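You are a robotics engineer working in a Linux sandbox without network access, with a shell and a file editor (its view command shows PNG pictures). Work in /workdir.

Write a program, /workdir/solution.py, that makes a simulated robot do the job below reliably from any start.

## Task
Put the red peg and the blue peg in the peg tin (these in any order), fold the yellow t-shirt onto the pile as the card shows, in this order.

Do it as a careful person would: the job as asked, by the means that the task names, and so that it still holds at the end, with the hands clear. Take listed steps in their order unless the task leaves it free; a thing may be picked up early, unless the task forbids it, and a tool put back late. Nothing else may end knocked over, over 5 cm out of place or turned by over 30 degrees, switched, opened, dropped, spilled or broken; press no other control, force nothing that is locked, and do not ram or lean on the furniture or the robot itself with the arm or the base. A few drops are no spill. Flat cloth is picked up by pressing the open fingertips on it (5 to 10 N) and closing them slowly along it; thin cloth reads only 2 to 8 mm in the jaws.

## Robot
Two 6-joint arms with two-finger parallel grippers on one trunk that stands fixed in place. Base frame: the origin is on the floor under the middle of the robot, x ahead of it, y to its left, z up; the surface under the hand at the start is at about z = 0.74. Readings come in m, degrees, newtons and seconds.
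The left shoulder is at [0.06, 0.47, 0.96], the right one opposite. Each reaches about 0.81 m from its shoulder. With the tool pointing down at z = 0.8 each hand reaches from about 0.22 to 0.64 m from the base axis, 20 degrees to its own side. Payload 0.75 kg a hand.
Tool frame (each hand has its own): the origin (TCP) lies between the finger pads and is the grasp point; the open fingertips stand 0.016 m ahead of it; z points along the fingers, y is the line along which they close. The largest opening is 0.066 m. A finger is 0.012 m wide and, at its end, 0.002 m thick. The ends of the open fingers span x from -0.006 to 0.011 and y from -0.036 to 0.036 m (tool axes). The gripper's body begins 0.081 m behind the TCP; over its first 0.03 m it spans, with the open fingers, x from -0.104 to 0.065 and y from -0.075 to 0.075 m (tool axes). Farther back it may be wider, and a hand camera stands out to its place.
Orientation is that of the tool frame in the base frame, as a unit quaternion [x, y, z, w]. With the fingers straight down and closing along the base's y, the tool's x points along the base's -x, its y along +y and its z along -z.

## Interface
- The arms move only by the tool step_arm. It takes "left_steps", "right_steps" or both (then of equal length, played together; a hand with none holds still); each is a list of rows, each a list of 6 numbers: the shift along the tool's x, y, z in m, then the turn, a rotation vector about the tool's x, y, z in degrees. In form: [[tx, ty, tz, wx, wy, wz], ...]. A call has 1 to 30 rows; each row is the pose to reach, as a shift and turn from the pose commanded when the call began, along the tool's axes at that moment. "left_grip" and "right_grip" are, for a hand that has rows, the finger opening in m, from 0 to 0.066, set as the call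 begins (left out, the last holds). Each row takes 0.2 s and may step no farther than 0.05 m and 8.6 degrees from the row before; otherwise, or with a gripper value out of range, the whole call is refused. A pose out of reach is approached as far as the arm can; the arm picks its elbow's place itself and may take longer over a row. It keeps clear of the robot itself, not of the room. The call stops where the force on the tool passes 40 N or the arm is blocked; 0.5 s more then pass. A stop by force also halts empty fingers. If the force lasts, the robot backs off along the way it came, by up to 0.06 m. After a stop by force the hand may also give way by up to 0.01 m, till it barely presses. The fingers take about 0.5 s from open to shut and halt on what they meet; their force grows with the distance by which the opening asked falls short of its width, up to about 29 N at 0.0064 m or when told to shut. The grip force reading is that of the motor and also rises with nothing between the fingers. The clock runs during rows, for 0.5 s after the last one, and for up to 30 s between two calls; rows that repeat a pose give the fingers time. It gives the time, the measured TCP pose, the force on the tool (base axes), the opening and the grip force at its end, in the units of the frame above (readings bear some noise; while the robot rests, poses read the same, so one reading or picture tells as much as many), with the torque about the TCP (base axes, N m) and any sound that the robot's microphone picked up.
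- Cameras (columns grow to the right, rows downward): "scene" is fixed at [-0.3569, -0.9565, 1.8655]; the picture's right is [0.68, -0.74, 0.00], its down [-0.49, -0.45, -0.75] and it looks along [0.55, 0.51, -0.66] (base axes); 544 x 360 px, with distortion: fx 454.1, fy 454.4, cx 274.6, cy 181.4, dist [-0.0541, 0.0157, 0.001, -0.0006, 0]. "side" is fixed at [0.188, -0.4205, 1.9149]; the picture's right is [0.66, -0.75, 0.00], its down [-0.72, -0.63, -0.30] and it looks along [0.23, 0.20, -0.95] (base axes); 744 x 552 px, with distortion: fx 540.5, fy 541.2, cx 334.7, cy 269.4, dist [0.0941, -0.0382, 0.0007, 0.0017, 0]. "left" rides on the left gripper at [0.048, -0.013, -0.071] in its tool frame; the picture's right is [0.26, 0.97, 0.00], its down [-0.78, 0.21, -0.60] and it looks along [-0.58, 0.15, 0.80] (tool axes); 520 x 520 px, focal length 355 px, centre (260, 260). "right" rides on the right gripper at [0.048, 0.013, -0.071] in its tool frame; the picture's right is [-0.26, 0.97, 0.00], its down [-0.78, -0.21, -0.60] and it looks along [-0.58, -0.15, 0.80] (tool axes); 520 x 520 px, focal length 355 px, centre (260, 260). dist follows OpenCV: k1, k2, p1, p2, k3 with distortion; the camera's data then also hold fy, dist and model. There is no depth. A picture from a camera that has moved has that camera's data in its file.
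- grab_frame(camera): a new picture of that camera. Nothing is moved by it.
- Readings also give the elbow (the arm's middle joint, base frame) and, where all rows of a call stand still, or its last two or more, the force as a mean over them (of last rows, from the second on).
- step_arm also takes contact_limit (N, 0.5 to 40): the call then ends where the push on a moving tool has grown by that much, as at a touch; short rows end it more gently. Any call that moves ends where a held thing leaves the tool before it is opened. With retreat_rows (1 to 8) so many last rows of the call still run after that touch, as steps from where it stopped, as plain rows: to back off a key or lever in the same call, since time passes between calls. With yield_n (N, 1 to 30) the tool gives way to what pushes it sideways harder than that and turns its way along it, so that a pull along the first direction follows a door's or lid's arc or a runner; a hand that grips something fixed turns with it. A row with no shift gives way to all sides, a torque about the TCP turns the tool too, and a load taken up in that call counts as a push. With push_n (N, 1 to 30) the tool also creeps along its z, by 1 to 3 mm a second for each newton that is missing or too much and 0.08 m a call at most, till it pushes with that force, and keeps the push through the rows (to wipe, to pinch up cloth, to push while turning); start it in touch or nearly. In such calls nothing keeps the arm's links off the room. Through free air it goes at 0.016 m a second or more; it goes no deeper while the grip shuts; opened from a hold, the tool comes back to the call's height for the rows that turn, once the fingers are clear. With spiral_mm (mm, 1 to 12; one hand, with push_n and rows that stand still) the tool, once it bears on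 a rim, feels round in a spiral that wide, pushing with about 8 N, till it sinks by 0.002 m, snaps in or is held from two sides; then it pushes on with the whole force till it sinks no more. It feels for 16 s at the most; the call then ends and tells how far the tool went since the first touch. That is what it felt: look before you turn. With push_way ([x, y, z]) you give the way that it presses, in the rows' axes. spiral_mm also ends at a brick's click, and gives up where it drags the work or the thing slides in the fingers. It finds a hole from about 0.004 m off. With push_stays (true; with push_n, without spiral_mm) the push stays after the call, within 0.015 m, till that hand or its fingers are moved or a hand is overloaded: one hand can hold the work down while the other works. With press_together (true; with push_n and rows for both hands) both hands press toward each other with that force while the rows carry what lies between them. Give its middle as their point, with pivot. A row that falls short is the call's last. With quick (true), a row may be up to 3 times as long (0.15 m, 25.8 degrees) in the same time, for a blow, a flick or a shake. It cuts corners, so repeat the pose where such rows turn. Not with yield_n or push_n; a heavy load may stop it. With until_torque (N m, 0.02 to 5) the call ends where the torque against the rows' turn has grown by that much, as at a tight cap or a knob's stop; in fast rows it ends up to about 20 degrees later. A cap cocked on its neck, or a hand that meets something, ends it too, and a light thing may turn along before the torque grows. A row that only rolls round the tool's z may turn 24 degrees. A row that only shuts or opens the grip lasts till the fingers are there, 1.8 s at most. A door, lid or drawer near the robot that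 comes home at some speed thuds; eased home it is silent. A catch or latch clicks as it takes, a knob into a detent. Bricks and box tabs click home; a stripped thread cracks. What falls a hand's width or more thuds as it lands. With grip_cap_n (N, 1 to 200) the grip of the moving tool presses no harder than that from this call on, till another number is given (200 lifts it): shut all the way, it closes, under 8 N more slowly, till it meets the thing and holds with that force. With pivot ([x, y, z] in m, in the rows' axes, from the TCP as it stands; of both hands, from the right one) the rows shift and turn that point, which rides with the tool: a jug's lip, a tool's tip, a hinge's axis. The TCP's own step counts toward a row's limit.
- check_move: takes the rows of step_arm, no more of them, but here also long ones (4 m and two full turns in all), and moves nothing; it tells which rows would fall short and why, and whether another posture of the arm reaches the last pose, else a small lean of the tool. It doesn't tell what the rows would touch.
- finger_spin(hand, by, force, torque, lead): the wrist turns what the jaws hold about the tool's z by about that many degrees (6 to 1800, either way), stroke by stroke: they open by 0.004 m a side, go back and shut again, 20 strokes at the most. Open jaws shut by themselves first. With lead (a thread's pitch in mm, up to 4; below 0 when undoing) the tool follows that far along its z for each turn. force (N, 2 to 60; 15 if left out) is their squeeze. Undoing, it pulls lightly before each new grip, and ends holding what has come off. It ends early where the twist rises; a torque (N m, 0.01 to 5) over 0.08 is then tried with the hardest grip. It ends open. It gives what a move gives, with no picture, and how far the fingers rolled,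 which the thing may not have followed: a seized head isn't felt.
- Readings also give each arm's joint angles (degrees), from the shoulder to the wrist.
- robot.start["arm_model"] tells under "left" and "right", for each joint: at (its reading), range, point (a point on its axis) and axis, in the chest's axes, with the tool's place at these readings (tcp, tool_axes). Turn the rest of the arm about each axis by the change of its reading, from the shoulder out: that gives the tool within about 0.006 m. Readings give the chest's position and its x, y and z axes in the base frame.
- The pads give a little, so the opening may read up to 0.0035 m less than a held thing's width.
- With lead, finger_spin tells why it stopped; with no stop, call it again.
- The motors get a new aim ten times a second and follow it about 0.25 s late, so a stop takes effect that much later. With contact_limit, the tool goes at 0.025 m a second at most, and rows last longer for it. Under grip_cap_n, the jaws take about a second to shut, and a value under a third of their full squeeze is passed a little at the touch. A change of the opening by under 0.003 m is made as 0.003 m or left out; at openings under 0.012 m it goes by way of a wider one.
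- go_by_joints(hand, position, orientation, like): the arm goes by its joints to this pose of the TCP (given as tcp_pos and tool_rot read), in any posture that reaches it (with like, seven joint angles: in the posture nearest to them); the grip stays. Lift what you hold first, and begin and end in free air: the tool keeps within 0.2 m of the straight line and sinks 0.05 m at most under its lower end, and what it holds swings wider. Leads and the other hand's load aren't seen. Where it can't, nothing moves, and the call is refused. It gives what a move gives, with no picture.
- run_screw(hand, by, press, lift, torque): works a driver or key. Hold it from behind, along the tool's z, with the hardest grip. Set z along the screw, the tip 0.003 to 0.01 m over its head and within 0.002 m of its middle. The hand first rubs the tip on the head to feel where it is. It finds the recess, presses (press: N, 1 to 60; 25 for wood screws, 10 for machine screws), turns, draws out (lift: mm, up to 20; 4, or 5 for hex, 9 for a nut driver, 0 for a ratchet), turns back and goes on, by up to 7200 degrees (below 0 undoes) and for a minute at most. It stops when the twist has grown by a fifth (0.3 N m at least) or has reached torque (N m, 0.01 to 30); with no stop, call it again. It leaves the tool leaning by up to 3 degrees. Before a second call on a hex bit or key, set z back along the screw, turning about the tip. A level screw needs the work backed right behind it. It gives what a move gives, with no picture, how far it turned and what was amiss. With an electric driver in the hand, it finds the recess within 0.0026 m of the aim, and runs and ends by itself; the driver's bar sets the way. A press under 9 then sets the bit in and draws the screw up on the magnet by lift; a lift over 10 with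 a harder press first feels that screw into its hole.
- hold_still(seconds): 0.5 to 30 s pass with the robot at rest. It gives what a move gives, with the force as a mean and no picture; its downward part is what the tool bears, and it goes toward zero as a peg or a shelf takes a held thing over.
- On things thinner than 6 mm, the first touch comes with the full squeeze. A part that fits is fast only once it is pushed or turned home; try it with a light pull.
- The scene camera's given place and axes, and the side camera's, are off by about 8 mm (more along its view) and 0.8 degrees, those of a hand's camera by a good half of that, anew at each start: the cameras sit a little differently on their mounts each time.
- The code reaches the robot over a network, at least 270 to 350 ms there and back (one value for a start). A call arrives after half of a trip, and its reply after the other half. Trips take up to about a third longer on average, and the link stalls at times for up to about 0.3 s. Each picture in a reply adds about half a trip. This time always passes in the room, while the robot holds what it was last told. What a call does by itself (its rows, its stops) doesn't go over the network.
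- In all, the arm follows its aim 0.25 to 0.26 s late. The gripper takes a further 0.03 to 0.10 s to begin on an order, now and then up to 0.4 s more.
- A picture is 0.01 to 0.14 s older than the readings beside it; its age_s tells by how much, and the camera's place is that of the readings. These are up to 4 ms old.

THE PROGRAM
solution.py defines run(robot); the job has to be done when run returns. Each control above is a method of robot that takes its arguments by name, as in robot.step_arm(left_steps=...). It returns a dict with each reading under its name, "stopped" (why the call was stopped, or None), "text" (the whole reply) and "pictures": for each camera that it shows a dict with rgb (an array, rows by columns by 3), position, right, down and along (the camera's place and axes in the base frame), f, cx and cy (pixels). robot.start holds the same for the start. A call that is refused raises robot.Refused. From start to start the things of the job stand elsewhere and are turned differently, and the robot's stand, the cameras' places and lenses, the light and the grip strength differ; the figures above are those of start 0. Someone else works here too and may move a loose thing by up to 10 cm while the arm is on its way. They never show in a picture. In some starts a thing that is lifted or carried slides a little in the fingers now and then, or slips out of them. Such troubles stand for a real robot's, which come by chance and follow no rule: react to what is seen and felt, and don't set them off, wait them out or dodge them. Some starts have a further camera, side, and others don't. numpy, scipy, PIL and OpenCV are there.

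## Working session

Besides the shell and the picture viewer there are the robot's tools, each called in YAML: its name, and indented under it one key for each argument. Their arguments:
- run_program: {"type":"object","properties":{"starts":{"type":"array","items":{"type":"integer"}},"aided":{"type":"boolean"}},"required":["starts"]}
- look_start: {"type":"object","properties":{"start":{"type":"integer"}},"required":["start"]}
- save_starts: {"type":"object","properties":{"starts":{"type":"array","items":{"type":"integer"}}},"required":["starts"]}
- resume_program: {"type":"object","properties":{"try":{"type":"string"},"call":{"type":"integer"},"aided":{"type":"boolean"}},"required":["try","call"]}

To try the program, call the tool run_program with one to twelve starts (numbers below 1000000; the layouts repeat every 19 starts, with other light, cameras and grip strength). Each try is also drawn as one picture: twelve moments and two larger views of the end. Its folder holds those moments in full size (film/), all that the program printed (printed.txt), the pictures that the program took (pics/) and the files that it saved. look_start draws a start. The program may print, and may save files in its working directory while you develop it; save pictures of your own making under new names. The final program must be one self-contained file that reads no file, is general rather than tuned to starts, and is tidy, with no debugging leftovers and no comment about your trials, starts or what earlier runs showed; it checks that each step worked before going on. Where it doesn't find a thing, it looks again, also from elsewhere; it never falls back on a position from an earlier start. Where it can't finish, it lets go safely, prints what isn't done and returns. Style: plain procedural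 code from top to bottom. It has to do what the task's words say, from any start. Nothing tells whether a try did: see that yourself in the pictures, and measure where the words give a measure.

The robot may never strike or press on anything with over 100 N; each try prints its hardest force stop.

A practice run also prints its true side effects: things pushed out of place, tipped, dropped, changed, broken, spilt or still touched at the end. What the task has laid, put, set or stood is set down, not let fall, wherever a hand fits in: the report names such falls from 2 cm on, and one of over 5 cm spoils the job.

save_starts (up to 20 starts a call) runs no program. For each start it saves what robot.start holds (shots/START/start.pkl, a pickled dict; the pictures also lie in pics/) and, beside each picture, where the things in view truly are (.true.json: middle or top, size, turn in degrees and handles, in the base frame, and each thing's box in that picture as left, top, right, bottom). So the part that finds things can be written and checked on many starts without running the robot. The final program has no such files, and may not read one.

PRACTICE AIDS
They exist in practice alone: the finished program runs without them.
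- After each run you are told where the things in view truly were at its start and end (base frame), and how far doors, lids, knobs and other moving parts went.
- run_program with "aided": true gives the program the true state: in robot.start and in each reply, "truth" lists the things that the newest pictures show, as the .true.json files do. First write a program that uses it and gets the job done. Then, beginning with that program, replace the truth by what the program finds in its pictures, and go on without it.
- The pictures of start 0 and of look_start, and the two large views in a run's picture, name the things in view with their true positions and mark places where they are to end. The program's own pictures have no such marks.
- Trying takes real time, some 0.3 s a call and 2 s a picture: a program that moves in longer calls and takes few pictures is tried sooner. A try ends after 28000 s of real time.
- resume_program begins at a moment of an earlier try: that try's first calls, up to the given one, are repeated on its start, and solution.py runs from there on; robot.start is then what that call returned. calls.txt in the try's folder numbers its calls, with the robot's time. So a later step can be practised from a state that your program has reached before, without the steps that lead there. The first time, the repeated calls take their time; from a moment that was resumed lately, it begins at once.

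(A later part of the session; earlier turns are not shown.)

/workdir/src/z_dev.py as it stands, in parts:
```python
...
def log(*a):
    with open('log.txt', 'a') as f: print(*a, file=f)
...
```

```bash
cd /workdir && ls runs/058_start1366/pics | tail -12 && cat src/c_move.py && cat src/a_head.py && cat src/z_dev.py
```

```text
088_right.json
088_right.png
090_right.json
090_right.png
093_right.json
093_right.png
095_right.json
095_right.png
107_right.json
107_right.png
119_right.json
119_right.png


# ---------------------------------------------------------------- arms

def facing(heading, tilt=0.0, roll=0.0):
    """Fingers down, closing across the heading; tilt swings their tips toward the heading."""
    return (Rotation.from_euler("ZY", [heading, -tilt], degrees=True).as_matrix() @ np.diag([-1.0, 1, -1])
            @ Rotation.from_euler("z", roll, degrees=True).as_matrix())


def leaning(orientation, direction, angle):
    """The same orientation with the fingertips swung toward a direction."""
    return Rotation.from_rotvec(np.radians(angle) * at_height(unit(direction - 90), 0)).as_matrix() @ orientation


def between(first, second, share):
    return first @ Rotation.from_rotvec(Rotation.from_matrix(first.T @ second).as_rotvec() * share).as_matrix()


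def tips_at(point, orientation):
    """The tool's pose that puts the middle between its fingertips at a point."""
    return np.asarray(point, float) - TIP * orientation[:, 2], orientation


def as_read(hand, position, orientation):
    return position, wrist_error(hand, position, orientation).T @ orientation


def joint_angles(hand, position, orientation):
    """Shoulder, elbow and wrist pitch for a pose as it is read."""
    upper, fore = 0.3059, 0.3
    wrist = position - 0.2 * orientation[:, 2] - SHOULDER[hand]
    radius = np.hypot(wrist[0], wrist[1])
    elbow = np.arccos(np.clip((wrist @ wrist - upper ** 2 - fore ** 2) / (2 * upper * fore), -1, 1))
    shoulder = np.arctan2(radius, wrist[2]) - np.arctan2(fore * np.sin(elbow), upper + fore * np.cos(elbow))
    forearm = at_height(wrist[:2] / radius * np.sin(shoulder + elbow), np.cos(shoulder + elbow))
    return np.degrees([shoulder, elbow, np.arccos(forearm @ orientation[:, 2])]) + [-11.3, 11.3, 0]


def feasible(hand, position, orientation):
    """Whether the arm reaches a pose with the gripper's body clear of the robot's stand."""
    read = as_read(hand, position, orientation)[1]
    shoulder, elbow, wrist = joint_angles(hand, position, read)
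    corners = np.array([(x, y, -0.081) for x in (-0.104, 0.065) for y in (-0.075, 0.075)])
    body = np.concatenate([corners @ orientation.T, corners @ read.T]) + position
    return shoulder < 68 and elbow > 30 and wrist < 122 and bool(np.all((body[:, 0] > 0.175) | (body[:, 2] > 0.92)))


def upright(hand, points, heading, roll=0.0, tilt=0.0):
    """The orientation at a heading, as near to a tilt as may be, with which the fingertips reach all the points."""
    choices = [facing(heading, tilt + change, roll) for change in sorted(range(-20, 91), key=abs)]
    return next((c for c in choices if all(feasible(hand, *tips_at(p, c)) for p in points)), choices[0])


def reading(hand):
    reply = state["reply"]
    return np.array(reply[hand + "_tcp_pos"]), Rotation.from_quat(reply[hand + "_tool_rot"]).as_matrix()


def aim(hand):
    """The pose last commanded."""
    position, orientation = state[hand]
    return position, wrist_error(hand, position, orientation) @ orientation


def gap(hand):
    return state["reply"][hand + "_finger_gap"]


def holds_peg():
    return 0.008 < gap("left") < 0.022


def move(hand, poses, step=0.045, grip=None, hold=0):
    """Takes the tool through poses, slowly where its joints have far to go.  Tells whether it got there."""
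    rows = [state[hand]]
    for pose in poses:
        (p0, r0), (p1, r1) = rows[-1], as_read(hand, *pose)
        shares = np.linspace(0, 1, 21)
        joints = np.array([joint_angles(hand, p0 + (p1 - p0) * s, between(r0, r1, s)) for s in shares])
        least = max(np.linalg.norm(p1 - p0) / step, np.degrees(Rotation.from_matrix(r0.T @ r1).magnitude()) / 8.4) / 20
        cost = np.concatenate([[0], np.cumsum(np.maximum(np.abs(np.diff(joints[:, :2], axis=0)).max(1) / 8, least + 1e-9))])
        count = max(1, int(np.ceil(cost[-1] - 1e-6)))
        rows += [(p0 + (p1 - p0) * s, between(r0, r1, s))
                 for s in np.interp(np.linspace(0, cost[-1], count + 1)[1:], cost, shares)]
    rows = (rows[1:] or rows) + rows[-1:] * hold
    for first in range(0, len(rows), 30):
        p0, r0 = state[hand]
        order = {hand + "_steps": [[*(r0.T @ (p - p0)).tolist(),
                                    *Rotation.from_matrix(r0.T @ r).as_rotvec(degrees=True).tolist()]
                                   for p, r in rows[first:first + 30]]}
        if grip is not None:
            order[hand + "_grip"] = float(grip)
        reply = state["reply"] = state["robot"].step_arm(**order)
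        if reply["stopped"] or "out of reach" in reply["text"]:
            state[hand] = reading(hand)
            return False
        state[hand] = rows[first:first + 30][-1]
    return True


def travel(hand, position, orientation):
    """Goes to a pose by a way that stays well over the table and what is on it.  Empty fingers open."""
    here, turned = aim(hand)
    safe, grip = (TIN_RIM + 0.06, None) if hand == "left" and holds_peg() else (TABLE + 0.12, OPEN)
    stops = []
    if np.linalg.norm((position - here)[:2]) > 0.05 or position[2] > safe + 0.005:
        if here[2] < safe - 0.01:
            stops.append((at_height(here[:2] - 0.02 * unit(bearing(here - SHOULDER[hand])), safe), turned))
        if position[2] < safe - 0.01:
            stops.append((at_height(position, safe), orientation))
    if not move(hand, stops + [(position, orientation)], grip=grip):
        move(hand, [(position, orientation)], step=0.025, grip=grip)


def lag(hand):
    """How far the tool is short of its command, sideways."""
    return at_height(state[hand][0] - reading(hand)[0], 0)


def softness(position):
    """How far the right hand gives way upward for each newton."""
    return np.sum((position - SHOULDER["right"])[:2] ** 2) / 210


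def press(position, orientation, force):
    """Lowers the right hand, coming from just above, till it presses with this force at about this pose.

    Gives the offset from that pose that it is then aiming at.
    """
    move("right", [(position + UP * 0.012, orientation)], step=0.012)
    idle = state["reply"]["right_force"][2]
    offset = 0.7 * lag("right") - UP * 0.6 * force * softness(position)
    for _ in range(8):
        move("right", [(position + offset, orientation)], step=0.006)
        missing = force - max(state["reply"]["right_force"][2] - idle, 0)
        if missing < 2:
            break
        offset = offset - UP * np.clip(missing * softness(position), 0.002, 0.008)
    return aim("right")[0] - position


def take_picture(hand):
    reply = state["reply"] = {**state["reply"], **state["robot"].grab_frame(camera=hand)}
    return make_view(hand, reply["pictures"][hand], *reading(hand), gap(hand) > OPEN - 0.003)


def look(hand, point, distance, heading=None):
    """Aims the hand's camera at a point, as nearly from above as the arm allows, and takes a picture."""
    heading = bearing(point - SHOULDER[hand]) if heading is None else heading
    offset = np.array([0.048 - 0.44 * distance, (0.013 - 0.115 * distance) * MIRROR[hand], 0.89 * distance - 0.071])
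    for tilt in range(-20, 50, 3):
        orientation = facing(heading, tilt)
        if feasible(hand, point - orientation @ offset, orientation):
            break
    travel(hand, point - orientation @ offset, orientation)
    return take_picture(hand)


def hover(hand, point, orientation, height=0.06):
    """Holds the open fingertips over a point and takes a picture."""
    travel(hand, *tips_at(point + UP * height, orientation))
    return take_picture(hand)
"""Puts two pegs in their tin, then folds a t-shirt onto a pile.

The left hand does the pegs and the right hand the shirt.  Everything is found with the hand
cameras: first from above, then from close by just before the fingers touch it.
"""
from itertools import product

import cv2
import numpy as np
from scipy.optimize import least_squares
from scipy.spatial.transform import Rotation

TABLE = 0.74
UP = np.array([0.0, 0.0, 1.0])
OPEN = 0.066
TIP = 0.016                                     # the fingertips stand this far ahead of the TCP
SHOULDER = {"left": np.array([0.06, 0.47, 0.96]), "right": np.array([0.06, -0.47, 0.96])}
MIRROR = {"left": -1, "right": 1}

# Outlines in each thing's own frame.  For garments the first axis runs from hem to collar.
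HALF_SHIRT = [(0.0, 0.168), (0.262, 0.168), (0.249, 0.21), (0.342, 0.262), (0.415, 0.14),
              (0.435, 0.075), (0.45, 0.06), (0.435, 0.0)]
SHIRT = np.array(HALF_SHIRT + [(u, -v) for u, v in HALF_SHIRT[-2::-1]])
NECK = np.array([0.44, 0.06])                   # the left end of the collar
SLEEVE_GRIP = np.array([0.317, 0.209])          # the place pinched on the left sleeve
SLEEVE_ANGLE = 27.3
HALF_FOLDED = [(-0.108, 0.0), (-0.105, 0.075), (-0.093, 0.085), (0.0, 0.089), (0.093, 0.089), (0.098, 0.064),
               (0.11, 0.052), (0.098, 0.02)]
FOLDED = np.array(HALF_FOLDED + [(u, -v) for u, v in HALF_FOLDED[:0:-1]])
HALF_TIN = [(0.07, 0.029), (0.064, 0.035), (-0.064, 0.035), (-0.07, 0.029)]
TIN = np.array(HALF_TIN + [(-u, -v) for u, v in HALF_TIN])
TIN_RIM = TABLE + 0.035
PEG_TOP = TABLE + 0.016
PILE_TOP = TABLE + 0.042

FOCAL, CENTRE = 355.0, np.array([260, 260])     # of the hand cameras, in pixels
WOOD = np.array([0.27, 0.32])                   # the table's usual colour: log of red to green, and of green to blue
# The open fingers in the right hand's picture, tip corner first; the left hand's is its mirror image.
FINGERS = [np.array([(141, 222), (155, 248), (103, 580), (-60, 580), (-60, 326)]),
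           np.array([(378, 165), (381, 198), (580, 560), (580, 179)])]
# What the left hand's fingers and a peg between them hide of its picture.
HELD_PEG = np.array([(-60, 250), (205, 165), (240, -60), (440, -60), (365, 190), (580, 340), (580, 580), (-60, 580)])

state = {}


# ---- development hooks
import os, re, time, pickle
np.set_printoptions(precision=4, suppress=True, linewidth=200)
K = int(re.search(r'start(\d+)', os.getcwd()).group(1)) if 'start' in os.getcwd() else 0
def log(*a):
    with open('log.txt', 'a') as f: print(*a, file=f)
def _short(x):
    if isinstance(x, dict): return 'view'
    if isinstance(x, (tuple, list)): return '(' + ','.join(_short(y) for y in x) + ')' if len(x) < 6 else '[..]'
    if isinstance(x, np.ndarray): return str(x.round(3)) if x.size <= 3 else '#'
    return f'{x:.4f}' if isinstance(x, float) else str(x)
def _trace(name):
    f = globals()[name]
    def g(*a, **k):
        r = f(*a, **k); log(f"{state['reply']['time']:.1f} #{state.get('calls',0)} {name}{_short(a)} -> {_short(r)}"); return r
    globals()[name] = g
_move = move
def move(hand, poses, **k):
    r = _move(hand, poses, **k); y = state['reply']; p = reading(hand)[0]
    log(f"      mv t={y['time']:.1f} #{state.get('calls',0)} p={p} d={((p-state[hand][0])*1000).round().astype(int)} F={y[hand+'_force']} gap={gap(hand)}", '' if r else 'STOP ' + str(y['stopped']) + ' '.join(l for l in y['text'].split('\n') if 'out of reach' in l), [l for l in y['text'].split('\n') if 'sound' in l.lower() or 'heard' in l] or '')
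    return r
def dump(view, pose, reach, z, tag, outl=()):
    pts, own = plane(pose, reach, 0.001); im = sample(view, 'rgb', pts, z).copy()
    for o, c in outl:
        q = (to_own(np.array(pose), o) - own[0, 0]) / 0.001; cv2.polylines(im, [np.round(q[:, ::-1] * 16).astype(np.int32)], True, c, 1, cv2.LINE_AA, shift=4)
    state['n'] = state.get('n', 0) + 1; cv2.imwrite(f"o{state['n']:02d}_{tag}.png", im[::-1, ::-1, ::-1])
_mc = measure_cloth
def measure_cloth(view, z, guess):
    r = _mc(view, z, guess)
    if r is not None:
        box = to_base(r[0], np.array([(1, 1), (1, -1), (-1, -1), (-1, 1)]) * r[1] / 2)
        if z > PILE_TOP:
            dump(view, guess, (0.17, 0.15), z, 'final', [(box, (255, 0, 0)), (to_base(guess, FOLDED), (0, 0, 255))]); log('FINAL', (to_own(guess, r[0]) * 1000).round(), round(r[0][2] - guess[2], 1), (r[1] * 1000).round(), round(len(r[2]) * 4e-6 / np.prod(r[1]), 3), 'askew', round(askew(r[0], guess) * 1000))
        elif r[1][0] > 0.33: dump(view, r[0], (0.25, 0.15), z, 'strip', [(box, (255, 0, 0))])
        else: dump(view, r[0], (0.17, 0.15), z, 'packet', [(box, (255, 0, 0))])
    return r
_fs = find_shirt
def find_shirt(view, left_of=-1.0):
    r = _fs(view, left_of)
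    if left_of > -1 and r is not None: dump(view, (*to_base(r, (0.22, 0.06)), r[2]), (0.25, 0.22), TABLE + .003, 'half', [(to_base(r, SHIRT), (255, 0, 0))])
    return r
_fsl = find_sleeve
def find_sleeve(view, shirt, side, *a):
    r = _fsl(view, shirt, side, *a)
    if a: dump(view, (*to_base(shirt, (0.3, 0.19 * side)), shirt[2]), (0.11, 0.11), TABLE + .003, 'sl' + 'RxL'[side + 1], [(to_base(shirt, SHIRT), (255, 0, 0))] + ([] if r is None else [(to_base(r, SHIRT), (0, 0, 255))]))
    return r
_cal = calibrate
def calibrate(views, *a):
    r = _cal(views, *a); log('ERR', views[0]['hand'], state[views[0]['hand'] + '_error']); return r
_cl = calibrate_left
def calibrate_left(s):
    _cl(s); log('ERR left', state['left_error'])
for _n in 'tin_stayed lower_to find_tin find_peg in_tin carry_peg calibrate gather find_shirt find_sleeve find_pile fold_corner fold_sleeve press slide measure_cloth edge_offset pinch_edge fold_hem_up turn_onto_pile plan_tug tug'.split(): _trace(_n)
_tpth = turning_path
def turning_path(*a):
    state['turn'] = a[4:]; return _tpth(*a)
_top = turn_onto_pile
def turn_onto_pile(*a):
    r = _top(*a); log('TURN', *state['turn']); return r
class _Count:
    def __init__(s, r): s.r = r; s.start = r.start; s.Refused = r.Refused
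    def step_arm(s, **k): state['calls'] = state.get('calls', 0) + 1; return s.r.step_arm(**k)
    def grab_frame(s, **k):
        state['calls'] = state.get('calls', 0) + 1; r = s.r.grab_frame(**k)
        if 'truth' in r: pickle.dump(r['truth'], open(f"t{state['calls']:03d}.pkl", 'wb'))
        return r
_tp = take_picture
def take_picture(hand):
    v = _tp(hand); y = state['reply']
    pickle.dump((hand, y['pictures'][hand], reading(hand), state.get(hand + '_error', np.zeros(3)), gap(hand) > OPEN - 0.003), open(f"v{state['calls']:03d}.pkl", 'wb')); return v
_run = run
def run(robot):
    if 'variant' in globals(): variant()
    _run(_Count(robot))
```

```bash
cd /workdir && cat src/b_see.py && cat src/d_pegs.py
```

```text
# ---------------------------------------------------------------- plane geometry

def unit(angle):
    return np.array([np.cos(np.radians(angle)), np.sin(np.radians(angle))])


def wrap(angle, period=360.0):
    return (angle + period / 2) % period - period / 2


def bearing(vector):
    return float(np.degrees(np.arctan2(vector[1], vector[0])))


def to_base(pose, points):
    """Base x, y of points given in the frame of a pose (x, y, heading)."""
    return np.asarray(pose[:2]) + np.asarray(points, float) @ np.array([unit(pose[2]), unit(pose[2] + 90)])


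def to_own(pose, points):
    return (np.asarray(points, float)[..., :2] - pose[:2]) @ np.array([unit(pose[2]), unit(pose[2] + 90)]).T


def turned(pose, point, angle):
    """A pose turned about a point of its own frame."""
    return np.array([*(to_base(pose, point) - to_base((0, 0, pose[2] + angle), point)), pose[2] + angle])


def at_height(xy, z):
    return np.array([xy[0], xy[1], z])


def on(pose, u, v, height=0.0):
    """The base point over a place given in a pose's frame."""
    return at_height(to_base(pose, (u, v)), TABLE + height)


def way(heading):
    return at_height(unit(heading), 0)


# ---------------------------------------------------------------- pictures

def finger_outlines(hand):
    return [f if hand == "right" else f * [-1, 1] + [519, 0] for f in FINGERS]


def locate_fingers(hand, grey):
    """Finds the dark, open fingertips in all pictures so far, and from them how the camera sits on its mount."""
    state[hand + "_brightest"] = np.maximum(state.get(hand + "_brightest", grey), grey)
    brightest = cv2.copyMakeBorder(state[hand + "_brightest"], 20, 20, 20, 20, cv2.BORDER_REPLICATE)
    bell = cv2.getGaussianKernel(121, 30, cv2.CV_32F)
    outlines, rows, moved = [], [], []
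    for outline, depth in zip(finger_outlines(hand), (0.1012, 0.0912)):
        col, row = outline[0] + 20
        shape = cv2.fillPoly(np.zeros((121, 121), np.float32), [(outline - outline[0] + 60).astype(np.int32)], 1)
        edge = (cv2.GaussianBlur(shape, (0, 0), 8) - cv2.GaussianBlur(shape, (0, 0), 1)) * (bell @ bell.T)
        match = cv2.matchTemplate(brightest[row - 115:row + 116, col - 115:col + 116], edge - edge.mean(), cv2.TM_CCORR)
        _, best, _, place = cv2.minMaxLoc(match)
        if best < 0.2 * np.abs(edge).sum():
            return
        shift = np.array(place) - 55
        outlines.append(outline + shift)
        x, y = (outlines[-1][0] - CENTRE) / FOCAL
        rows += [(-1, 0, x), (0, -1, y)]
        moved += list(shift * depth / FOCAL)
    state[hand + "_fingers"] = outlines
    state[hand + "_mount"] = np.linalg.lstsq(np.array(rows), np.array(moved), rcond=None)[0]


def wrist_error(hand, position, orientation):
    """The turn from the tool's orientation as it is read to the true one."""
    along = orientation[:, 2]
    across = at_height(unit(bearing(position - 0.2 * along - SHOULDER[hand]) + 90), 0)
    turn = np.radians(state.get(hand + "_error", np.zeros(3))) @ np.array([across, np.cross(across, along), along])
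    return Rotation.from_rotvec(turn).as_matrix()


def hulls(mask):
    """A mask with each of its larger patches filled out to its convex hull."""
    closed = cv2.morphologyEx(mask.astype(np.uint8), cv2.MORPH_CLOSE, np.ones((5, 5)))
    filled = np.zeros_like(closed)
    for contour in cv2.findContours(closed, cv2.RETR_EXTERNAL, cv2.CHAIN_APPROX_NONE)[0]:
        if len(contour) > 100:
            cv2.fillConvexPoly(filled, cv2.convexHull(contour), 1)
    return filled > 0


def colour_cast(warm, gold, green):
    """How much warmer than usual a picture shows the bare table."""
    wood = (green > 0.75 * np.percentile(green, 90)) & (gold - 0.7 * warm < 0.33) & (warm > 0)
    return np.clip([np.median(warm[wood]), np.median(gold[wood])] - WOOD, 0, 0.3) if wood.sum() > 1000 else np.zeros(2)


def make_view(hand, picture, position, orientation, is_open=True):
    """A picture with its camera's data and a layer for each colour: 1 where it is, -1 where not, 0 where hidden."""
    view = {"hand": hand, "tool": (position, orientation), "f": picture["f"], "centre": np.array([picture["cx"], picture["cy"]]),
            "axes": np.array([picture["right"], picture["down"], picture["along"]], float),
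            "position": np.array(picture["position"], float), "rgb": picture["rgb"]}
    red, green, blue = cv2.split(cv2.GaussianBlur(picture["rgb"].astype(np.float32), (0, 0), 1.0) + 4)
    view["grey"] = np.log(red + green + blue)
    free = np.ones(picture["rgb"].shape[:2], np.uint8)
    if is_open:
        locate_fingers(hand, view["grey"])
        for outline in state.get(hand + "_fingers", finger_outlines(hand)):
            cv2.fillPoly(free, [outline.astype(np.int32)], 0)
        free = cv2.erode(free, np.ones((17, 17) if hand + "_fingers" in state else (61, 61), np.uint8))
    else:
        cv2.fillPoly(free, [HELD_PEG.astype(np.int32)], 0)
    warm, gold = np.log(red / green), np.log(green / blue)
    cast = state.setdefault(hand + "_cast", colour_cast(warm, gold, green))
    warm, gold = warm - cast[0], gold - cast[1]
    lit = np.maximum(np.maximum(red, green), blue) > 30
    yellow, glare = gold - 0.7 * warm, green > 180                          # colours are paler in glare
    wood = max(np.median(np.append(yellow[(green > 120) & (gold > 0.17) & (yellow < 0.33)], 0.2)), 0.12)
    view["free"] = free.astype(np.float32)
    for name, mask in (("yellow", lit & (warm > -0.02) & np.where(glare, yellow > 0.1 + 1.5 * wood, (yellow > 0.4) & (gold > 0.5))),
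                       ("red", lit & (warm > 0.55) & (warm - gold > 0.4)),
                       ("blue", lit & (warm + gold < -0.08) & (gold < np.where(green > 110, 0, -0.12))),
                       ("cool", lit & (warm + gold < 0.15)),
                       ("green", hulls((free > 0) & (green > 20) & (warm < 0.05) & (red < 190) & (gold > 0) & (gold < 0.6)
                                       & (gold - warm > 0.09)))):
        view[name] = np.where(mask, 1, -1).astype(np.float32) * view["free"]
    return view


def sample(view, layer, points, z):
    """A layer of the picture at base points x, y on the height z; 0 where it doesn't show them."""
    tcp, turn = view["tool"][0], wrist_error(view["hand"], *view["tool"])
    points = np.concatenate([points, np.full(points.shape[:-1] + (1,), z)], -1)
    rays = ((points - tcp) @ turn + tcp - view["position"]) @ view["axes"].T - state.get(view["hand"] + "_mount", 0)
    pixels = (view["centre"] - 0.5 + view["f"] * rays[..., :2] / np.maximum(rays[..., 2:], 1e-3)).astype(np.float32)
    return cv2.remap(view[layer], np.clip(pixels, -9, 9999), None, cv2.INTER_LINEAR)


def plane(pose, reach, step):
    """A grid of base points around a pose, along its axes, and the same in its own frame."""
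    reach = np.broadcast_to(reach, 2)
    own = np.stack(np.meshgrid(*[np.arange(-round(r / step), round(r / step) + 1) * step for r in reach],
                               indexing="ij"), -1)
    return to_base(pose, own), own


def search_outline(view, layer, outline, z, guess, shift, turns, step, left_of=-1.0):
    """Best pose of an outline within `shift` of a guess, turned by one of `turns`.

    Only its part left of `left_of` counts.  Also gives how well the picture agrees with it (-1 to 1)
    and the share of it that the picture shows.
    """
    margin = 0.02
    half = np.round((np.abs(outline).max(0) + margin) / step).astype(int)
    inside = np.zeros(2 * half + 1, np.uint8)
    cv2.fillPoly(inside, [np.round((outline / step + half)[:, ::-1] * 16).astype(np.int32)], 1, shift=4)
    around = cv2.distanceTransform(1 - inside, cv2.DIST_L2, 3) < margin / step
    shape = np.where(inside > 0, 1, -1.0 * around).astype(np.float32)
    shape[:, (np.arange(shape.shape[1]) - half[1]) * step < left_of] = 0
    best = None
    for heading in guess[2] + np.array(turns, float):
        points, _ = plane((guess[0], guess[1], heading), (half + round(shift / step)) * step, step)
        seen = sample(view, layer, points, z)
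        agree = cv2.matchTemplate(seen, shape, cv2.TM_CCORR)
        shown = cv2.matchTemplate(np.abs(seen), np.abs(shape), cv2.TM_CCORR)
        _, score, _, (col, row) = cv2.minMaxLoc(agree - (0.5 if shift > 0.05 else 0.9) * shown)
        if best is None or score > best[0]:
            best = (score, np.array([*points[row + half[0], col + half[1]], heading]), agree[row, col], shown[row, col])
    return best[1], best[2] / max(best[3], 1), best[3] / np.abs(shape).sum()


def fit_outline(views, layer, outline, z, pose, left_of=-1.0, freedom=1, wrists=([],)):
    """Pulls an outline from a nearby pose onto the edges in the views.

    `freedom` tells which of x, y and heading may change.
    With first guesses `wrists`, the wrist's error (pitch, side, roll) is fitted along with it and kept.
    """
    edge = np.concatenate([np.linspace(a, b, int(np.linalg.norm(b - a) / 0.004) + 2)[:-1]
                           for a, b in zip(outline, np.roll(outline, -1, 0))])
    edge = edge[edge[:, 1] > left_of]
    for view in views:
        mask = (view[layer] > 0).astype(np.uint8)
        view["distance"] = cv2.distanceTransform(mask, cv2.DIST_L2, 5) - cv2.distanceTransform(1 - mask, cv2.DIST_L2, 5)
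        view["clear"] = cv2.erode(view["free"], np.ones((9, 9)), borderValue=0)

    def posed(values):
        if len(values) > 3:
            state[views[0]["hand"] + "_error"] = values[3:]
        return pose + values[:3] * [0.01, 0.01, 1] * freedom

    def misfit(values):
        points = to_base(posed(values), edge)[None]
        return np.concatenate([sample(v, "distance", points, z)[0] * (sample(v, "clear", points, z)[0] > 0.99)
                               * (v["position"][2] - z) / 0.4 for v in views] + [0.3 * values])

    def slopes(values):
        return np.stack([misfit(values + d) - misfit(values - d) for d in 0.1 * np.eye(len(values))], 1) / 0.2

    fits = []
    for wrist in wrists:
        rough = least_squares(misfit, np.append(np.zeros(3), wrist), slopes, loss="cauchy", f_scale=8, max_nfev=30)
        fits.append(least_squares(misfit, rough.x, slopes, loss="cauchy", f_scale=2, max_nfev=30))
    return posed(min(fits, key=lambda fit: fit.cost).x)


def calibrate(views, far, near, layer, outline, z):
    """Finds the wrist's error from an outline that seems to lie at `far` in the first view, from high up,
    and at `near` in the second, from close by.  Gives its true pose.
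    """
    hand, high, low = views[0]["hand"], views[0]["tool"][0], views[1]["tool"][0]
    lean = np.degrees((far - near)[:2] / (high[2] - low[2]))
    azimuth = bearing(high - SHOULDER[hand])
    wrist = state.get(hand + "_error", np.zeros(3)) + [lean @ unit(azimuth), lean @ unit(azimuth + 90), 0]
    guesses = [wrist] + [wrist * [0.5, 1, 1] + [0, 0, roll] for roll in (-4, 4)]
    return fit_outline(views, layer, outline, z, near, wrists=guesses)


def blobs(view, layer, z, centre, reach, step=0.002):
    """The connected patches of one colour around a place, as arrays of base points, largest first."""
    points, _ = plane((centre[0], centre[1], 0), reach, step)
    mask = cv2.morphologyEx((sample(view, layer, points, z) > 0).astype(np.uint8), cv2.MORPH_OPEN, np.ones((3, 3)))
    count, labels = cv2.connectedComponents(mask)
    return sorted((points[labels == k] for k in range(1, count)), key=len, reverse=True)


def find_shirt(view, left_of=-1.0):
    """Pose of the open shirt or of its left part (middle of the hem, heading to the collar), or None."""
    pose = search_outline(view, "yellow", SHIRT, TABLE, (0.3, -0.25, 0), 0.3, range(-40, 41, 5), 0.006, left_of)[0]
    pose, agree, shown = search_outline(view, "yellow", SHIRT, TABLE, pose, 0.05, range(-16, 17, 2), 0.004, left_of)
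    return fit_outline([view], "yellow", SHIRT, TABLE + 0.002, pose, left_of) if agree > 0.75 and shown > 0.45 else None


def find_sleeve(view, shirt, side, turns=(0,)):
    """The pose of a shirt whose sleeve would lie as it does in a close view, or None."""
    fits = [search_outline(view, "yellow", SHIRT, TABLE + 0.002, turned(shirt, SLEEVE_GRIP * [1, side], angle), 0.05, [0], 0.002)
            for angle in turns]
    pose, agree, _ = max(fits, key=lambda fit: fit[1])
    return fit_outline([view], "yellow", SHIRT, TABLE + 0.002, pose, freedom=(1, 1, len(turns) > 1)) if agree > 0.8 else None


def measure_cloth(view, z, guess):
    """The rectangle round the yellow cloth near a pose: its middle and heading, its size, and the cloth's points."""
    view["printed"] = np.maximum(view["yellow"], view["red"])
    patches = blobs(view, "printed", z, guess, 0.32)
    if not patches or len(patches[0]) < 3000:
        return None
    best = None
    for heading in guess[2] + np.arange(-30, 30.1, 0.5):
        low, high = np.percentile(to_own(np.array([0, 0, heading]), patches[0]), (1, 99), axis=0)
        if best is None or np.prod(high - low) < np.prod(best[1]):
            best = np.array([*to_base((0, 0, heading), (low + high) / 2), heading]), high - low
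    return best[0], best[1] / 0.98, patches[0]


def edge_offset(view, point, outward, z):
    """How far beyond a point, in the direction `outward`, the yellow cloth ends; None if that doesn't show."""
    points, own = plane((point[0], point[1], outward), (0.045, 0.015), 0.001)
    profile = sample(view, "yellow", points, z).mean(1)
    end = int(np.argmax(np.cumsum(profile)))
    return own[end, 0, 0] if profile[:end].sum() > 5 and profile[end:].sum() < -5 else None


def find_pile(view):
    """Pose of the folded shirt on top of the pile (middle, heading to the collar), or None."""
    z = PILE_TOP - 0.008
    pose = search_outline(view, "cool", FOLDED, z, (0.45, -0.6, 0), 0.35, range(-90, 90, 6), 0.006)[0]
    turns = [half + turn for half in (0, 180) for turn in range(-6, 7)]
    pose, agree, shown = search_outline(view, "cool", FOLDED, z, pose, 0.02, turns, 0.002)
    pose[2] = wrap(pose[2])
    return fit_outline([view], "cool", FOLDED, z, pose) if agree > 0.7 and shown > 0.5 else None


def find_tin(view, near, reach):
    """Pose of the tin's rim, or None."""
    pose = search_outline(view, "green", TIN, TIN_RIM, (near[0], near[1], 0), reach, range(0, 180, 8), 0.004)[0]
    pose, agree, shown = search_outline(view, "green", TIN, TIN_RIM, pose, 0.012, range(-8, 9), 0.001)
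    return fit_outline([view], "green", TIN, TIN_RIM, pose) if agree > 0.6 and shown > 0.45 else None


def find_peg(view, colour, near, reach):
    """Pose of a peg (middle, heading to its head) found by its coloured head and its two legs, or None."""
    z = PEG_TOP - 0.003
    heads = [b for b in blobs(view, colour, z, near, reach, 0.001) if 250 < len(b) < 1500]
    if not heads:
        return None
    head = heads[0]
    middle = head.mean(0)
    axis = bearing(np.linalg.eigh(np.cov(head.T))[1][:, 1])
    across = np.arange(-12, 13) * 0.001
    legs = np.cos(np.pi * (np.abs(across) - 0.004) / 0.004) * (np.abs(across) < 0.009)
    legs -= legs.mean()
    best = None
    for heading in [axis + half + turn for half in (0, 180) for turn in range(-16, 17, 2)]:
        points, _ = plane((*(middle - 0.043 * unit(heading)), heading), (0.02, 0.015), 0.001)
        shown = sample(view, "free", points, z).min(1) > 0.99
        if shown.sum() > 12:
            profile = np.median(sample(view, "grey", points, z)[shown], 0)
            score = np.correlate(profile, legs).max()
            if best is None or score > best[0]:
                best = (score, heading)
    if best is None or best[0] < 1.0:
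        return None
    return np.array([*(middle - 0.027 * unit(best[1])), best[1]])


# ---------------------------------------------------------------- pegs

PEG_AREA = ((0.44, 0.12), (0.25, 0.36))         # middle and half size of the left hand's part of the table
PEG_LOOKOUTS = [(0.38, 0.15), (0.36, 0.0), (0.38, 0.28), (0.33, -0.1), (0.52, 0.1), (0.3, 0.1), (0.52, 0.3)]


def calibrate_left(shirt):
    """Finds the left wrist's error from the shirt, whose true pose the right hand has measured."""
    views = [look("left", on(shirt, u, v), 0.42) for u, v in ((0.28, 0.2), (0.12, 0.14))]
    guesses = [(pitch, side, 0) for pitch in (-4, 0, 4) for side in (-4, 0, 4)]
    fit_outline(views, "yellow", SHIRT, TABLE + 0.002, shirt, freedom=0, wrists=guesses)
    agree = max(search_outline(view, "yellow", SHIRT, TABLE + 0.002, shirt, 0.004, [0], 0.004)[1] for view in views)
    if agree < 0.8 or np.abs(state["left_error"]).max() > 9:
        state["left_error"] = np.zeros(3)


def heading_of(orientation):
    return bearing(orientation[:, 1]) - 90


def reaches(point, orientation):
    return all(feasible("left", *tips_at(point + UP * z, orientation)) for z in (-0.004, 0.07))


def grip_over(point, axis):
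    """An orientation of the left hand that closes across an axis at a point; None if out of reach."""
    outward = bearing(point - SHOULDER["left"])
    now = np.clip(wrap(heading_of(aim("left")[1]) - outward), -60, 60)
    roll = now + wrap(axis - outward - now, 180)
    rolls = [roll, wrap(roll + 180)] if abs(now) < 35 and abs(roll) > 55 else [roll]
    for angle, roll, direction in product(range(0, 31, 3), rolls, (outward, outward / 2 - 90, 180)):
        orientation = leaning(facing(outward + roll), direction, angle)
        if reaches(point, orientation):
            return orientation
    return None


def locate_tin(tin=None):
    """Finds the tin from close by, and from above if need be.  Gives its pose and the close view, or None."""
    heading = 0 if tin is None else tin[2]
    for spot in [None] + PEG_LOOKOUTS:
        if spot is not None:
            tin = find_tin(look("left", at_height(spot, TABLE), 0.4), PEG_AREA[0], 0.33)
        for _ in range(3):
            orientation = None if tin is None else grip_over(at_height(tin, TIN_RIM), tin[2])
            if orientation is None:
                break
            view = hover("left", at_height(tin[:2] + 0.035 * orientation[:2, 0], TIN_RIM), orientation, 0.045)
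            before, tin = tin, find_tin(view, tin, 0.12)
            if tin is not None and np.linalg.norm(tin[:2] - before[:2]) < 0.015:
                return np.array([*tin[:2], heading + wrap(tin[2] - heading, 180)]), view
    return None


def in_tin(view, colour, tin):
    """The place of a peg's head in the tin's frame; None if it isn't seen in there."""
    places = [to_own(tin, head.mean(0)) for head in blobs(view, colour, PEG_TOP + 0.004, tin, 0.1, 0.001) if len(head) > 60]
    return next((place for place in places if np.all(np.abs(place) < (0.066, 0.033))), None)


def locate_peg(colour, hint=None):
    """Finds a peg from above, then from just over it.  Gives its pose, or None."""
    for spot in ([] if hint is None else [hint[:2]]) + PEG_LOOKOUTS:
        peg = find_peg(look("left", at_height(spot, TABLE), 0.38), colour, *PEG_AREA)
        for _ in range(3):
            orientation = None if peg is None else grip_over(at_height(peg, TABLE), peg[2])
            if orientation is None:
                break
            view = hover("left", at_height(peg[:2] - 0.025 * unit(heading_of(orientation)), TABLE), orientation, 0.065)
            before, peg = peg, find_peg(view, colour, peg, 0.15)
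            if peg is not None and np.linalg.norm(peg[:2] - before[:2]) < 0.02:
                return peg
    return None


def lower_to(point, orientation, entry=None, grip=None):
    """Brings the left hand's fingertips down to a point, allowing for how the arm trails its command.

    Down to the height of the tin's rim they keep over `entry`.  Gives how far above the point they came to rest.
    """
    entry = point if entry is None else entry
    move("left", [tips_at(entry + UP * height, orientation) for height in (0.07, 0.045)], step=0.03, grip=grip)
    trail = np.zeros(3)
    for stop in (entry + UP * 0.033, entry + UP * 0.021, point + UP * 0.015, point, point):
        trail = 0.3 * trail + 0.7 * (state["left"][0] - reading("left")[0])
        move("left", [tips_at(stop + trail, orientation)], step=0.012)
        short = reading("left")[0][2] - tips_at(point, orientation)[0][2]
        if short < 0.004 or state["reply"]["left_force"][2] > 10:
            break
    return short


def lift_left(grip=None):
    move("left", [(at_height(reading("left")[0], TIN_RIM + 0.06), aim("left")[1])], step=0.02, grip=grip)


def tin_stayed(tin, orientation):
    """Looks past the peg in the hand at one end of the tin, and tells whether that is still in its place."""
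    rim = at_height(tin, TIN_RIM)
    choices = [leaning(orientation, bearing(rim - SHOULDER["left"]), angle) for angle in range(0, 21, 4)]
    poses = [(rim - choice @ (-0.055, -0.062, 0.096), choice) for choice in choices]
    travel("left", *next((pose for pose in poses if feasible("left", *pose)), poses[0]))
    return search_outline(take_picture("left"), "green", TIN, TIN_RIM, tin, 0.008, [0], 0.001)[1] > 0.75


def carry_peg(peg, tin, offset):
    """Takes a peg by its middle and lays it in the tin, `offset` from the middle line, or else back on the table.

    Gives the place where the hand ended.
    """
    home = at_height(peg, TABLE + 0.003)
    grasp = grip_over(home, peg[2])
    if grasp is None:
        return peg
    lower_to(home, grasp, grip=0.042)
    move("left", [], grip=0.0, hold=2)
    for allowed in (0.011, 0.017):                                          # at last it may lie on the other peg
        lift_left()
        slot, entry = (on(tin, 0, v, 0.009) for v in (offset, np.clip(offset, -0.012, 0.012)))
        release = grip_over(slot, tin[2])
        if release is None or not (holds_peg() and tin_stayed(tin, release) and holds_peg()):
            break
        leant = leaning(release, tin[2] + 90 * np.sign(offset), 12)          # keeps the outer finger off the wall
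        if reaches(slot, leant):
            release = leant
        slant = UP * 0.045 * abs((release @ grasp.T @ way(peg[2]))[2])      # one end of the peg hangs this much lower
        if lower_to(slot + slant, release, entry + slant) < allowed:
            move("left", [], grip=gap("left") + 0.008, hold=1)
            break
        offset += 0.003 * np.sign(offset)
    if holds_peg():
        lift_left()
        travel("left", *tips_at(home + UP * 0.07, grasp))
        lower_to(home, grasp)
        move("left", [], grip=0.03, hold=1)
    lift_left(max(gap("left"), 0.022))
    return reading("left")[0]


def put_pegs_in_tin():
    """Gives the colours of the pegs that are not seen in the tin at the end."""
    missing, tin, hints = ["red", "blue"], None, {}
    for attempt in range(9):
        found = locate_tin(tin)
        if found is None:
            break
        tin, view = found
        places = {colour: in_tin(view, colour, tin) if colour in hints else None for colour in ("red", "blue")}
        missing = [colour for colour, place in places.items() if place is None]
        if not missing or attempt == 8:
            break
        colour = missing[attempt // 3 % len(missing)]
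        peg = locate_peg(colour, hints.get(colour))
        if peg is not None:
            taken = [place[1] for place in places.values() if place is not None]
            offset = np.copysign(np.clip(0.026 - abs(taken[0]), 0.012, 0.021), -taken[0]) if taken else 0.012
            hints[colour] = carry_peg(peg, tin, offset)
    return missing
```

```bash
cd /workdir && ls runs/058_start1366/ runs/058_start1366/film | tr '\n' ' ' && python3 -c "
import cv2,numpy as np
ims=[cv2.imread(f'runs/058_start1366/pics/{n}_right.png') for n in ('095','107','119')]
cv2.imwrite('v/a.png',np.hstack(ims))
" && grep -n "ERR" runs/058_start1366/log.txt
```

```text
runs/058_start1366/: calls.txt film film.png log.txt pics printed.txt solution.py v003.pkl v005.pkl v007.pkl v009.pkl v012.pkl v014.pkl v016.pkl v018.pkl v020.pkl v022.pkl v031.pkl v040.pkl v042.pkl v044.pkl v053.pkl v062.pkl v065.pkl v067.pkl v069.pkl v071.pkl v073.pkl v075.pkl v077.pkl v087.pkl v097.pkl  runs/058_start1366/film: 00_0s.png 01_14s.png 02_25s.png 03_42s.png 04_54s.png 05_66s.png 06_77s.png 07_89s.png 08_101s.png 09_122s.png 10_136s.png 11_151s.png 9:ERR right [-2.1241 -5.1851 -2.6787]
14:ERR left [ 0.2093 -4.0986  5.6594]
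80:ERR right [-1.3539 -5.0144 -3.6529]
```

View /workdir/v/a.png

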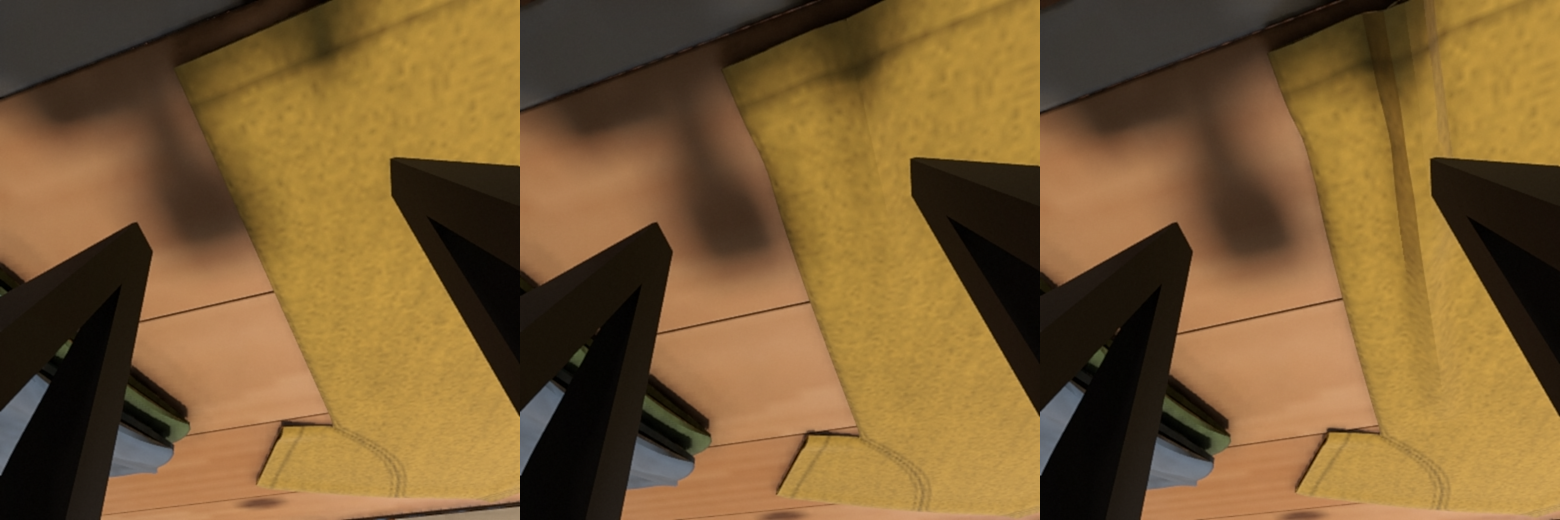

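```bash
cd /workdir && cat > pf.py <<'E'
import glob,re,sys,numpy as np
rows=[]
for f in sorted(glob.glob('runs/*/log.txt')):
    if int(f[5:8])<int(sys.argv[1]): continue
    L=open(f).read().split('\n'); err=None; pend=[]
    for i,l in enumerate(L):
        if l.startswith('ERR right'): err=[float(x) for x in re.findall(r'-?\d+\.?\d*(?:e-?\d+)?',l[9:])]
        if re.search(r' press\(.*,6\)',l):
            try:
                g=float(re.search(r'gap=([\d.]+)',L[i+2]).group(1)); F0=eval(re.search(r'F=(\[.*?\])',L[i-1]).group(1)); F1=eval(re.search(r'F=(\[.*?\])',L[i+1]).group(1)); F2=eval(re.search(r'F=(\[.*?\])',L[i+2]).group(1))
                z=float(re.search(r'p=\[(.*?)\]',L[i+2]).group(1).split()[2]); g1=float(re.search(r'gap=([\d.]+)',L[i+1]).group(1))
                pend.append((g,F0[2],F1[2],F2[2],z,g1))
            except Exception as e: pass
        m=re.search(r'(fold_corner|fold_sleeve)\(.*,(-?1)\) -> (\w+)',l)
        if m:
            rows.append((f[5:-8],m.group(1),int(m.group(2)),m.group(3),err,pend)); pend=[]
import collections
c=collections.Counter((r[1],r[2],len(r[5]),r[3]) for r in rows)
for k in sorted(c): print(k,c[k])
for r in rows:
    if len(r[5])!=1 or r[3]!='True': print(r[0],int(r[0].split('start')[1])%19,r[1:4],np.round(r[4],1),r[5])
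for name in ('fold_corner','fold_sleeve'):
  for s in (-1,1):
    a=np.array([[*r[5][0],*r[4]] for r in rows if r[1]==name and r[2]==s and r[5] and r[4]])
    print(name,s,len(a)); print(np.percentile(a,(0,5,50,95,100),axis=0).round(4))
E
python3 pf.py 30
```

```text
('fold_corner', -1, 1, 'True') 68
('fold_corner', -1, 2, 'True') 2
('fold_corner', -1, 3, 'False') 1
('fold_corner', 1, 1, 'True') 67
('fold_corner', 1, 2, 'True') 3
('fold_sleeve', -1, 1, 'True') 70
('fold_sleeve', 1, 1, 'True') 70
031_start1234 18 ('fold_corner', 1, 'True') [-3.8 -4.5  1.3] [(0.0, 12.3, 10.0, 10.9, 0.7576, 0.0392), (0.0023, 12.4, 9.8, 11.5, 0.7574, 0.0394)]
031_start1252 17 ('fold_corner', -1, 'True') [-1.8 -4.  -3.3] [(0.0, 7.6, 9.8, 7.0, 0.7571, 0.0397), (0.002, 10.5, 12.7, 11.5, 0.7567, 0.0394)]
041_start1271 17 ('fold_corner', -1, 'True') [-1.2 -4.2 -3.2] [(0.0, 10.5, 11.2, 7.5, 0.7569, 0.0394), (0.0026, 12.1, 12.6, 10.8, 0.757, 0.0394)]
041_start1290 17 ('fold_corner', 1, 'True') [-1.8 -4.2 -3.3] [(0.0, 10.4, 10.6, 12.2, 0.7568, 0.0395), (0.0019, 10.8, 9.9, 10.5, 0.7567, 0.0395)]
052_start1302 10 ('fold_corner', 1, 'True') [-1.  -1.6  2.7] [(0.0, 9.9, 8.4, 9.5, 0.7573, 0.0396), (0.0022, 12.9, 10.8, 12.0, 0.7575, 0.0395)]
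058_start1366 17 ('fold_corner', -1, 'False') [-1.4 -5.  -3.7] [(0.0, 13.9, 13.2, 9.4, 0.7569, 0.0395), (0.0, 13.9, 16.6, 11.4, 0.7569, 0.0393), (0.0, 15.9, 12.3, 9.8, 0.757, 0.0395)]
fold_corner -1 71
[[ 0.0000e+00  7.2000e+00  8.3000e+00  7.0000e+00  7.5670e-01  3.8800e-02
  -4.3120e+00 -5.0144e+00 -3.9921e+00]
 [ 1.8000e-03  8.0000e+00  9.4000e+00  7.6000e+00  7.5700e-01  3.9000e-02
  -3.6636e+00 -4.1776e+00 -3.7146e+00]
 [ 2.4000e-03  1.3100e+01  1.3700e+01  1.3800e+01  7.5800e-01  3.9400e-02
  -5.6080e-01 -2.1860e-01  7.8010e-01]
 [ 3.6000e-03  2.0450e+01  2.2100e+01  2.1850e+01  7.5920e-01  3.9700e-02
   3.0979e+00  4.0377e+00  5.2412e+00]
 [ 3.9000e-03  2.2500e+01  2.3200e+01  2.4100e+01  7.5970e-01  3.9800e-02
   3.4221e+00  5.2473e+00  5.6250e+00]]
fold_corner 1 70
[[ 0.0000e+00  6.6000e+00  4.9000e+00  5.3000e+00  7.5600e-01  3.8900e-02
  -4.3120e+00 -4.6658e+00 -3.9921e+00]
 [ 1.5000e-03  7.0350e+00  5.5000e+00  5.7450e+00  7.5640e-01  3.9000e-02
  -3.6669e+00 -4.0873e+00 -3.7205e+00]
 [ 2.5000e-03  1.0400e+01  7.7000e+00  8.9500e+00  7.5790e-01  3.9400e-02
  -5.5730e-01 -1.7330e-01  7.8770e-01]
 [ 3.4000e-03  1.4020e+01  1.1100e+01  1.2155e+01  7.6110e-01  3.9900e-02
   3.1059e+00  4.0515e+00  5.2447e+00]
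 [ 3.7000e-03  1.5600e+01  1.2600e+01  1.4900e+01  7.6170e-01  4.0100e-02
   3.4221e+00  5.2473e+00  5.6250e+00]]
fold_sleeve -1 70
[[ 2.7000e-03  6.7000e+00  7.3000e+00  5.0000e+00  7.5670e-01  3.8900e-02
  -4.3120e+00 -4.6658e+00 -3.9921e+00]
 [ 2.7000e-03  7.4900e+00  7.5900e+00  7.1700e+00  7.5720e-01  3.9000e-02
  -3.6669e+00 -4.0873e+00 -3.7205e+00]
 [ 3.2000e-03  1.0100e+01  1.0300e+01  9.8000e+00  7.5810e-01  3.9500e-02
  -5.5730e-01 -1.7330e-01  7.8770e-01]
 [ 4.2000e-03  1.2720e+01  1.3255e+01  1.2120e+01  7.5930e-01  3.9800e-02
   3.1059e+00  4.0515e+00  5.2447e+00]
 [ 5.5000e-03  1.4500e+01  1.6000e+01  1.3600e+01  7.5960e-01  4.0000e-02
   3.4221e+00  5.2473e+00  5.6250e+00]]
fold_sleeve 1 70
[[ 2.2000e-03  6.0000e+00  5.7000e+00  4.9000e+00  7.5400e-01  3.9100e-02
  -4.3120e+00 -4.6658e+00 -3.9921e+00]
 [ 2.7000e-03  7.1450e+00  6.3000e+00  5.6000e+00  7.5410e-01  3.9200e-02
  -3.6669e+00 -4.0873e+00 -3.7205e+00]
 [ 3.3000e-03  9.5000e+00  8.9500e+00  8.8000e+00  7.5840e-01  3.9600e-02
  -5.5730e-01 -1.7330e-01  7.8770e-01]
 [ 4.0000e-03  1.3240e+01  1.2255e+01  1.1210e+01  7.6190e-01  3.9900e-02
   3.1059e+00  4.0515e+00  5.2447e+00]
 [ 4.2000e-03  1.5000e+01  1.4000e+01  1.1900e+01  7.6230e-01  4.0100e-02
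   3.4221e+00  5.2473e+00  5.6250e+00]]
```

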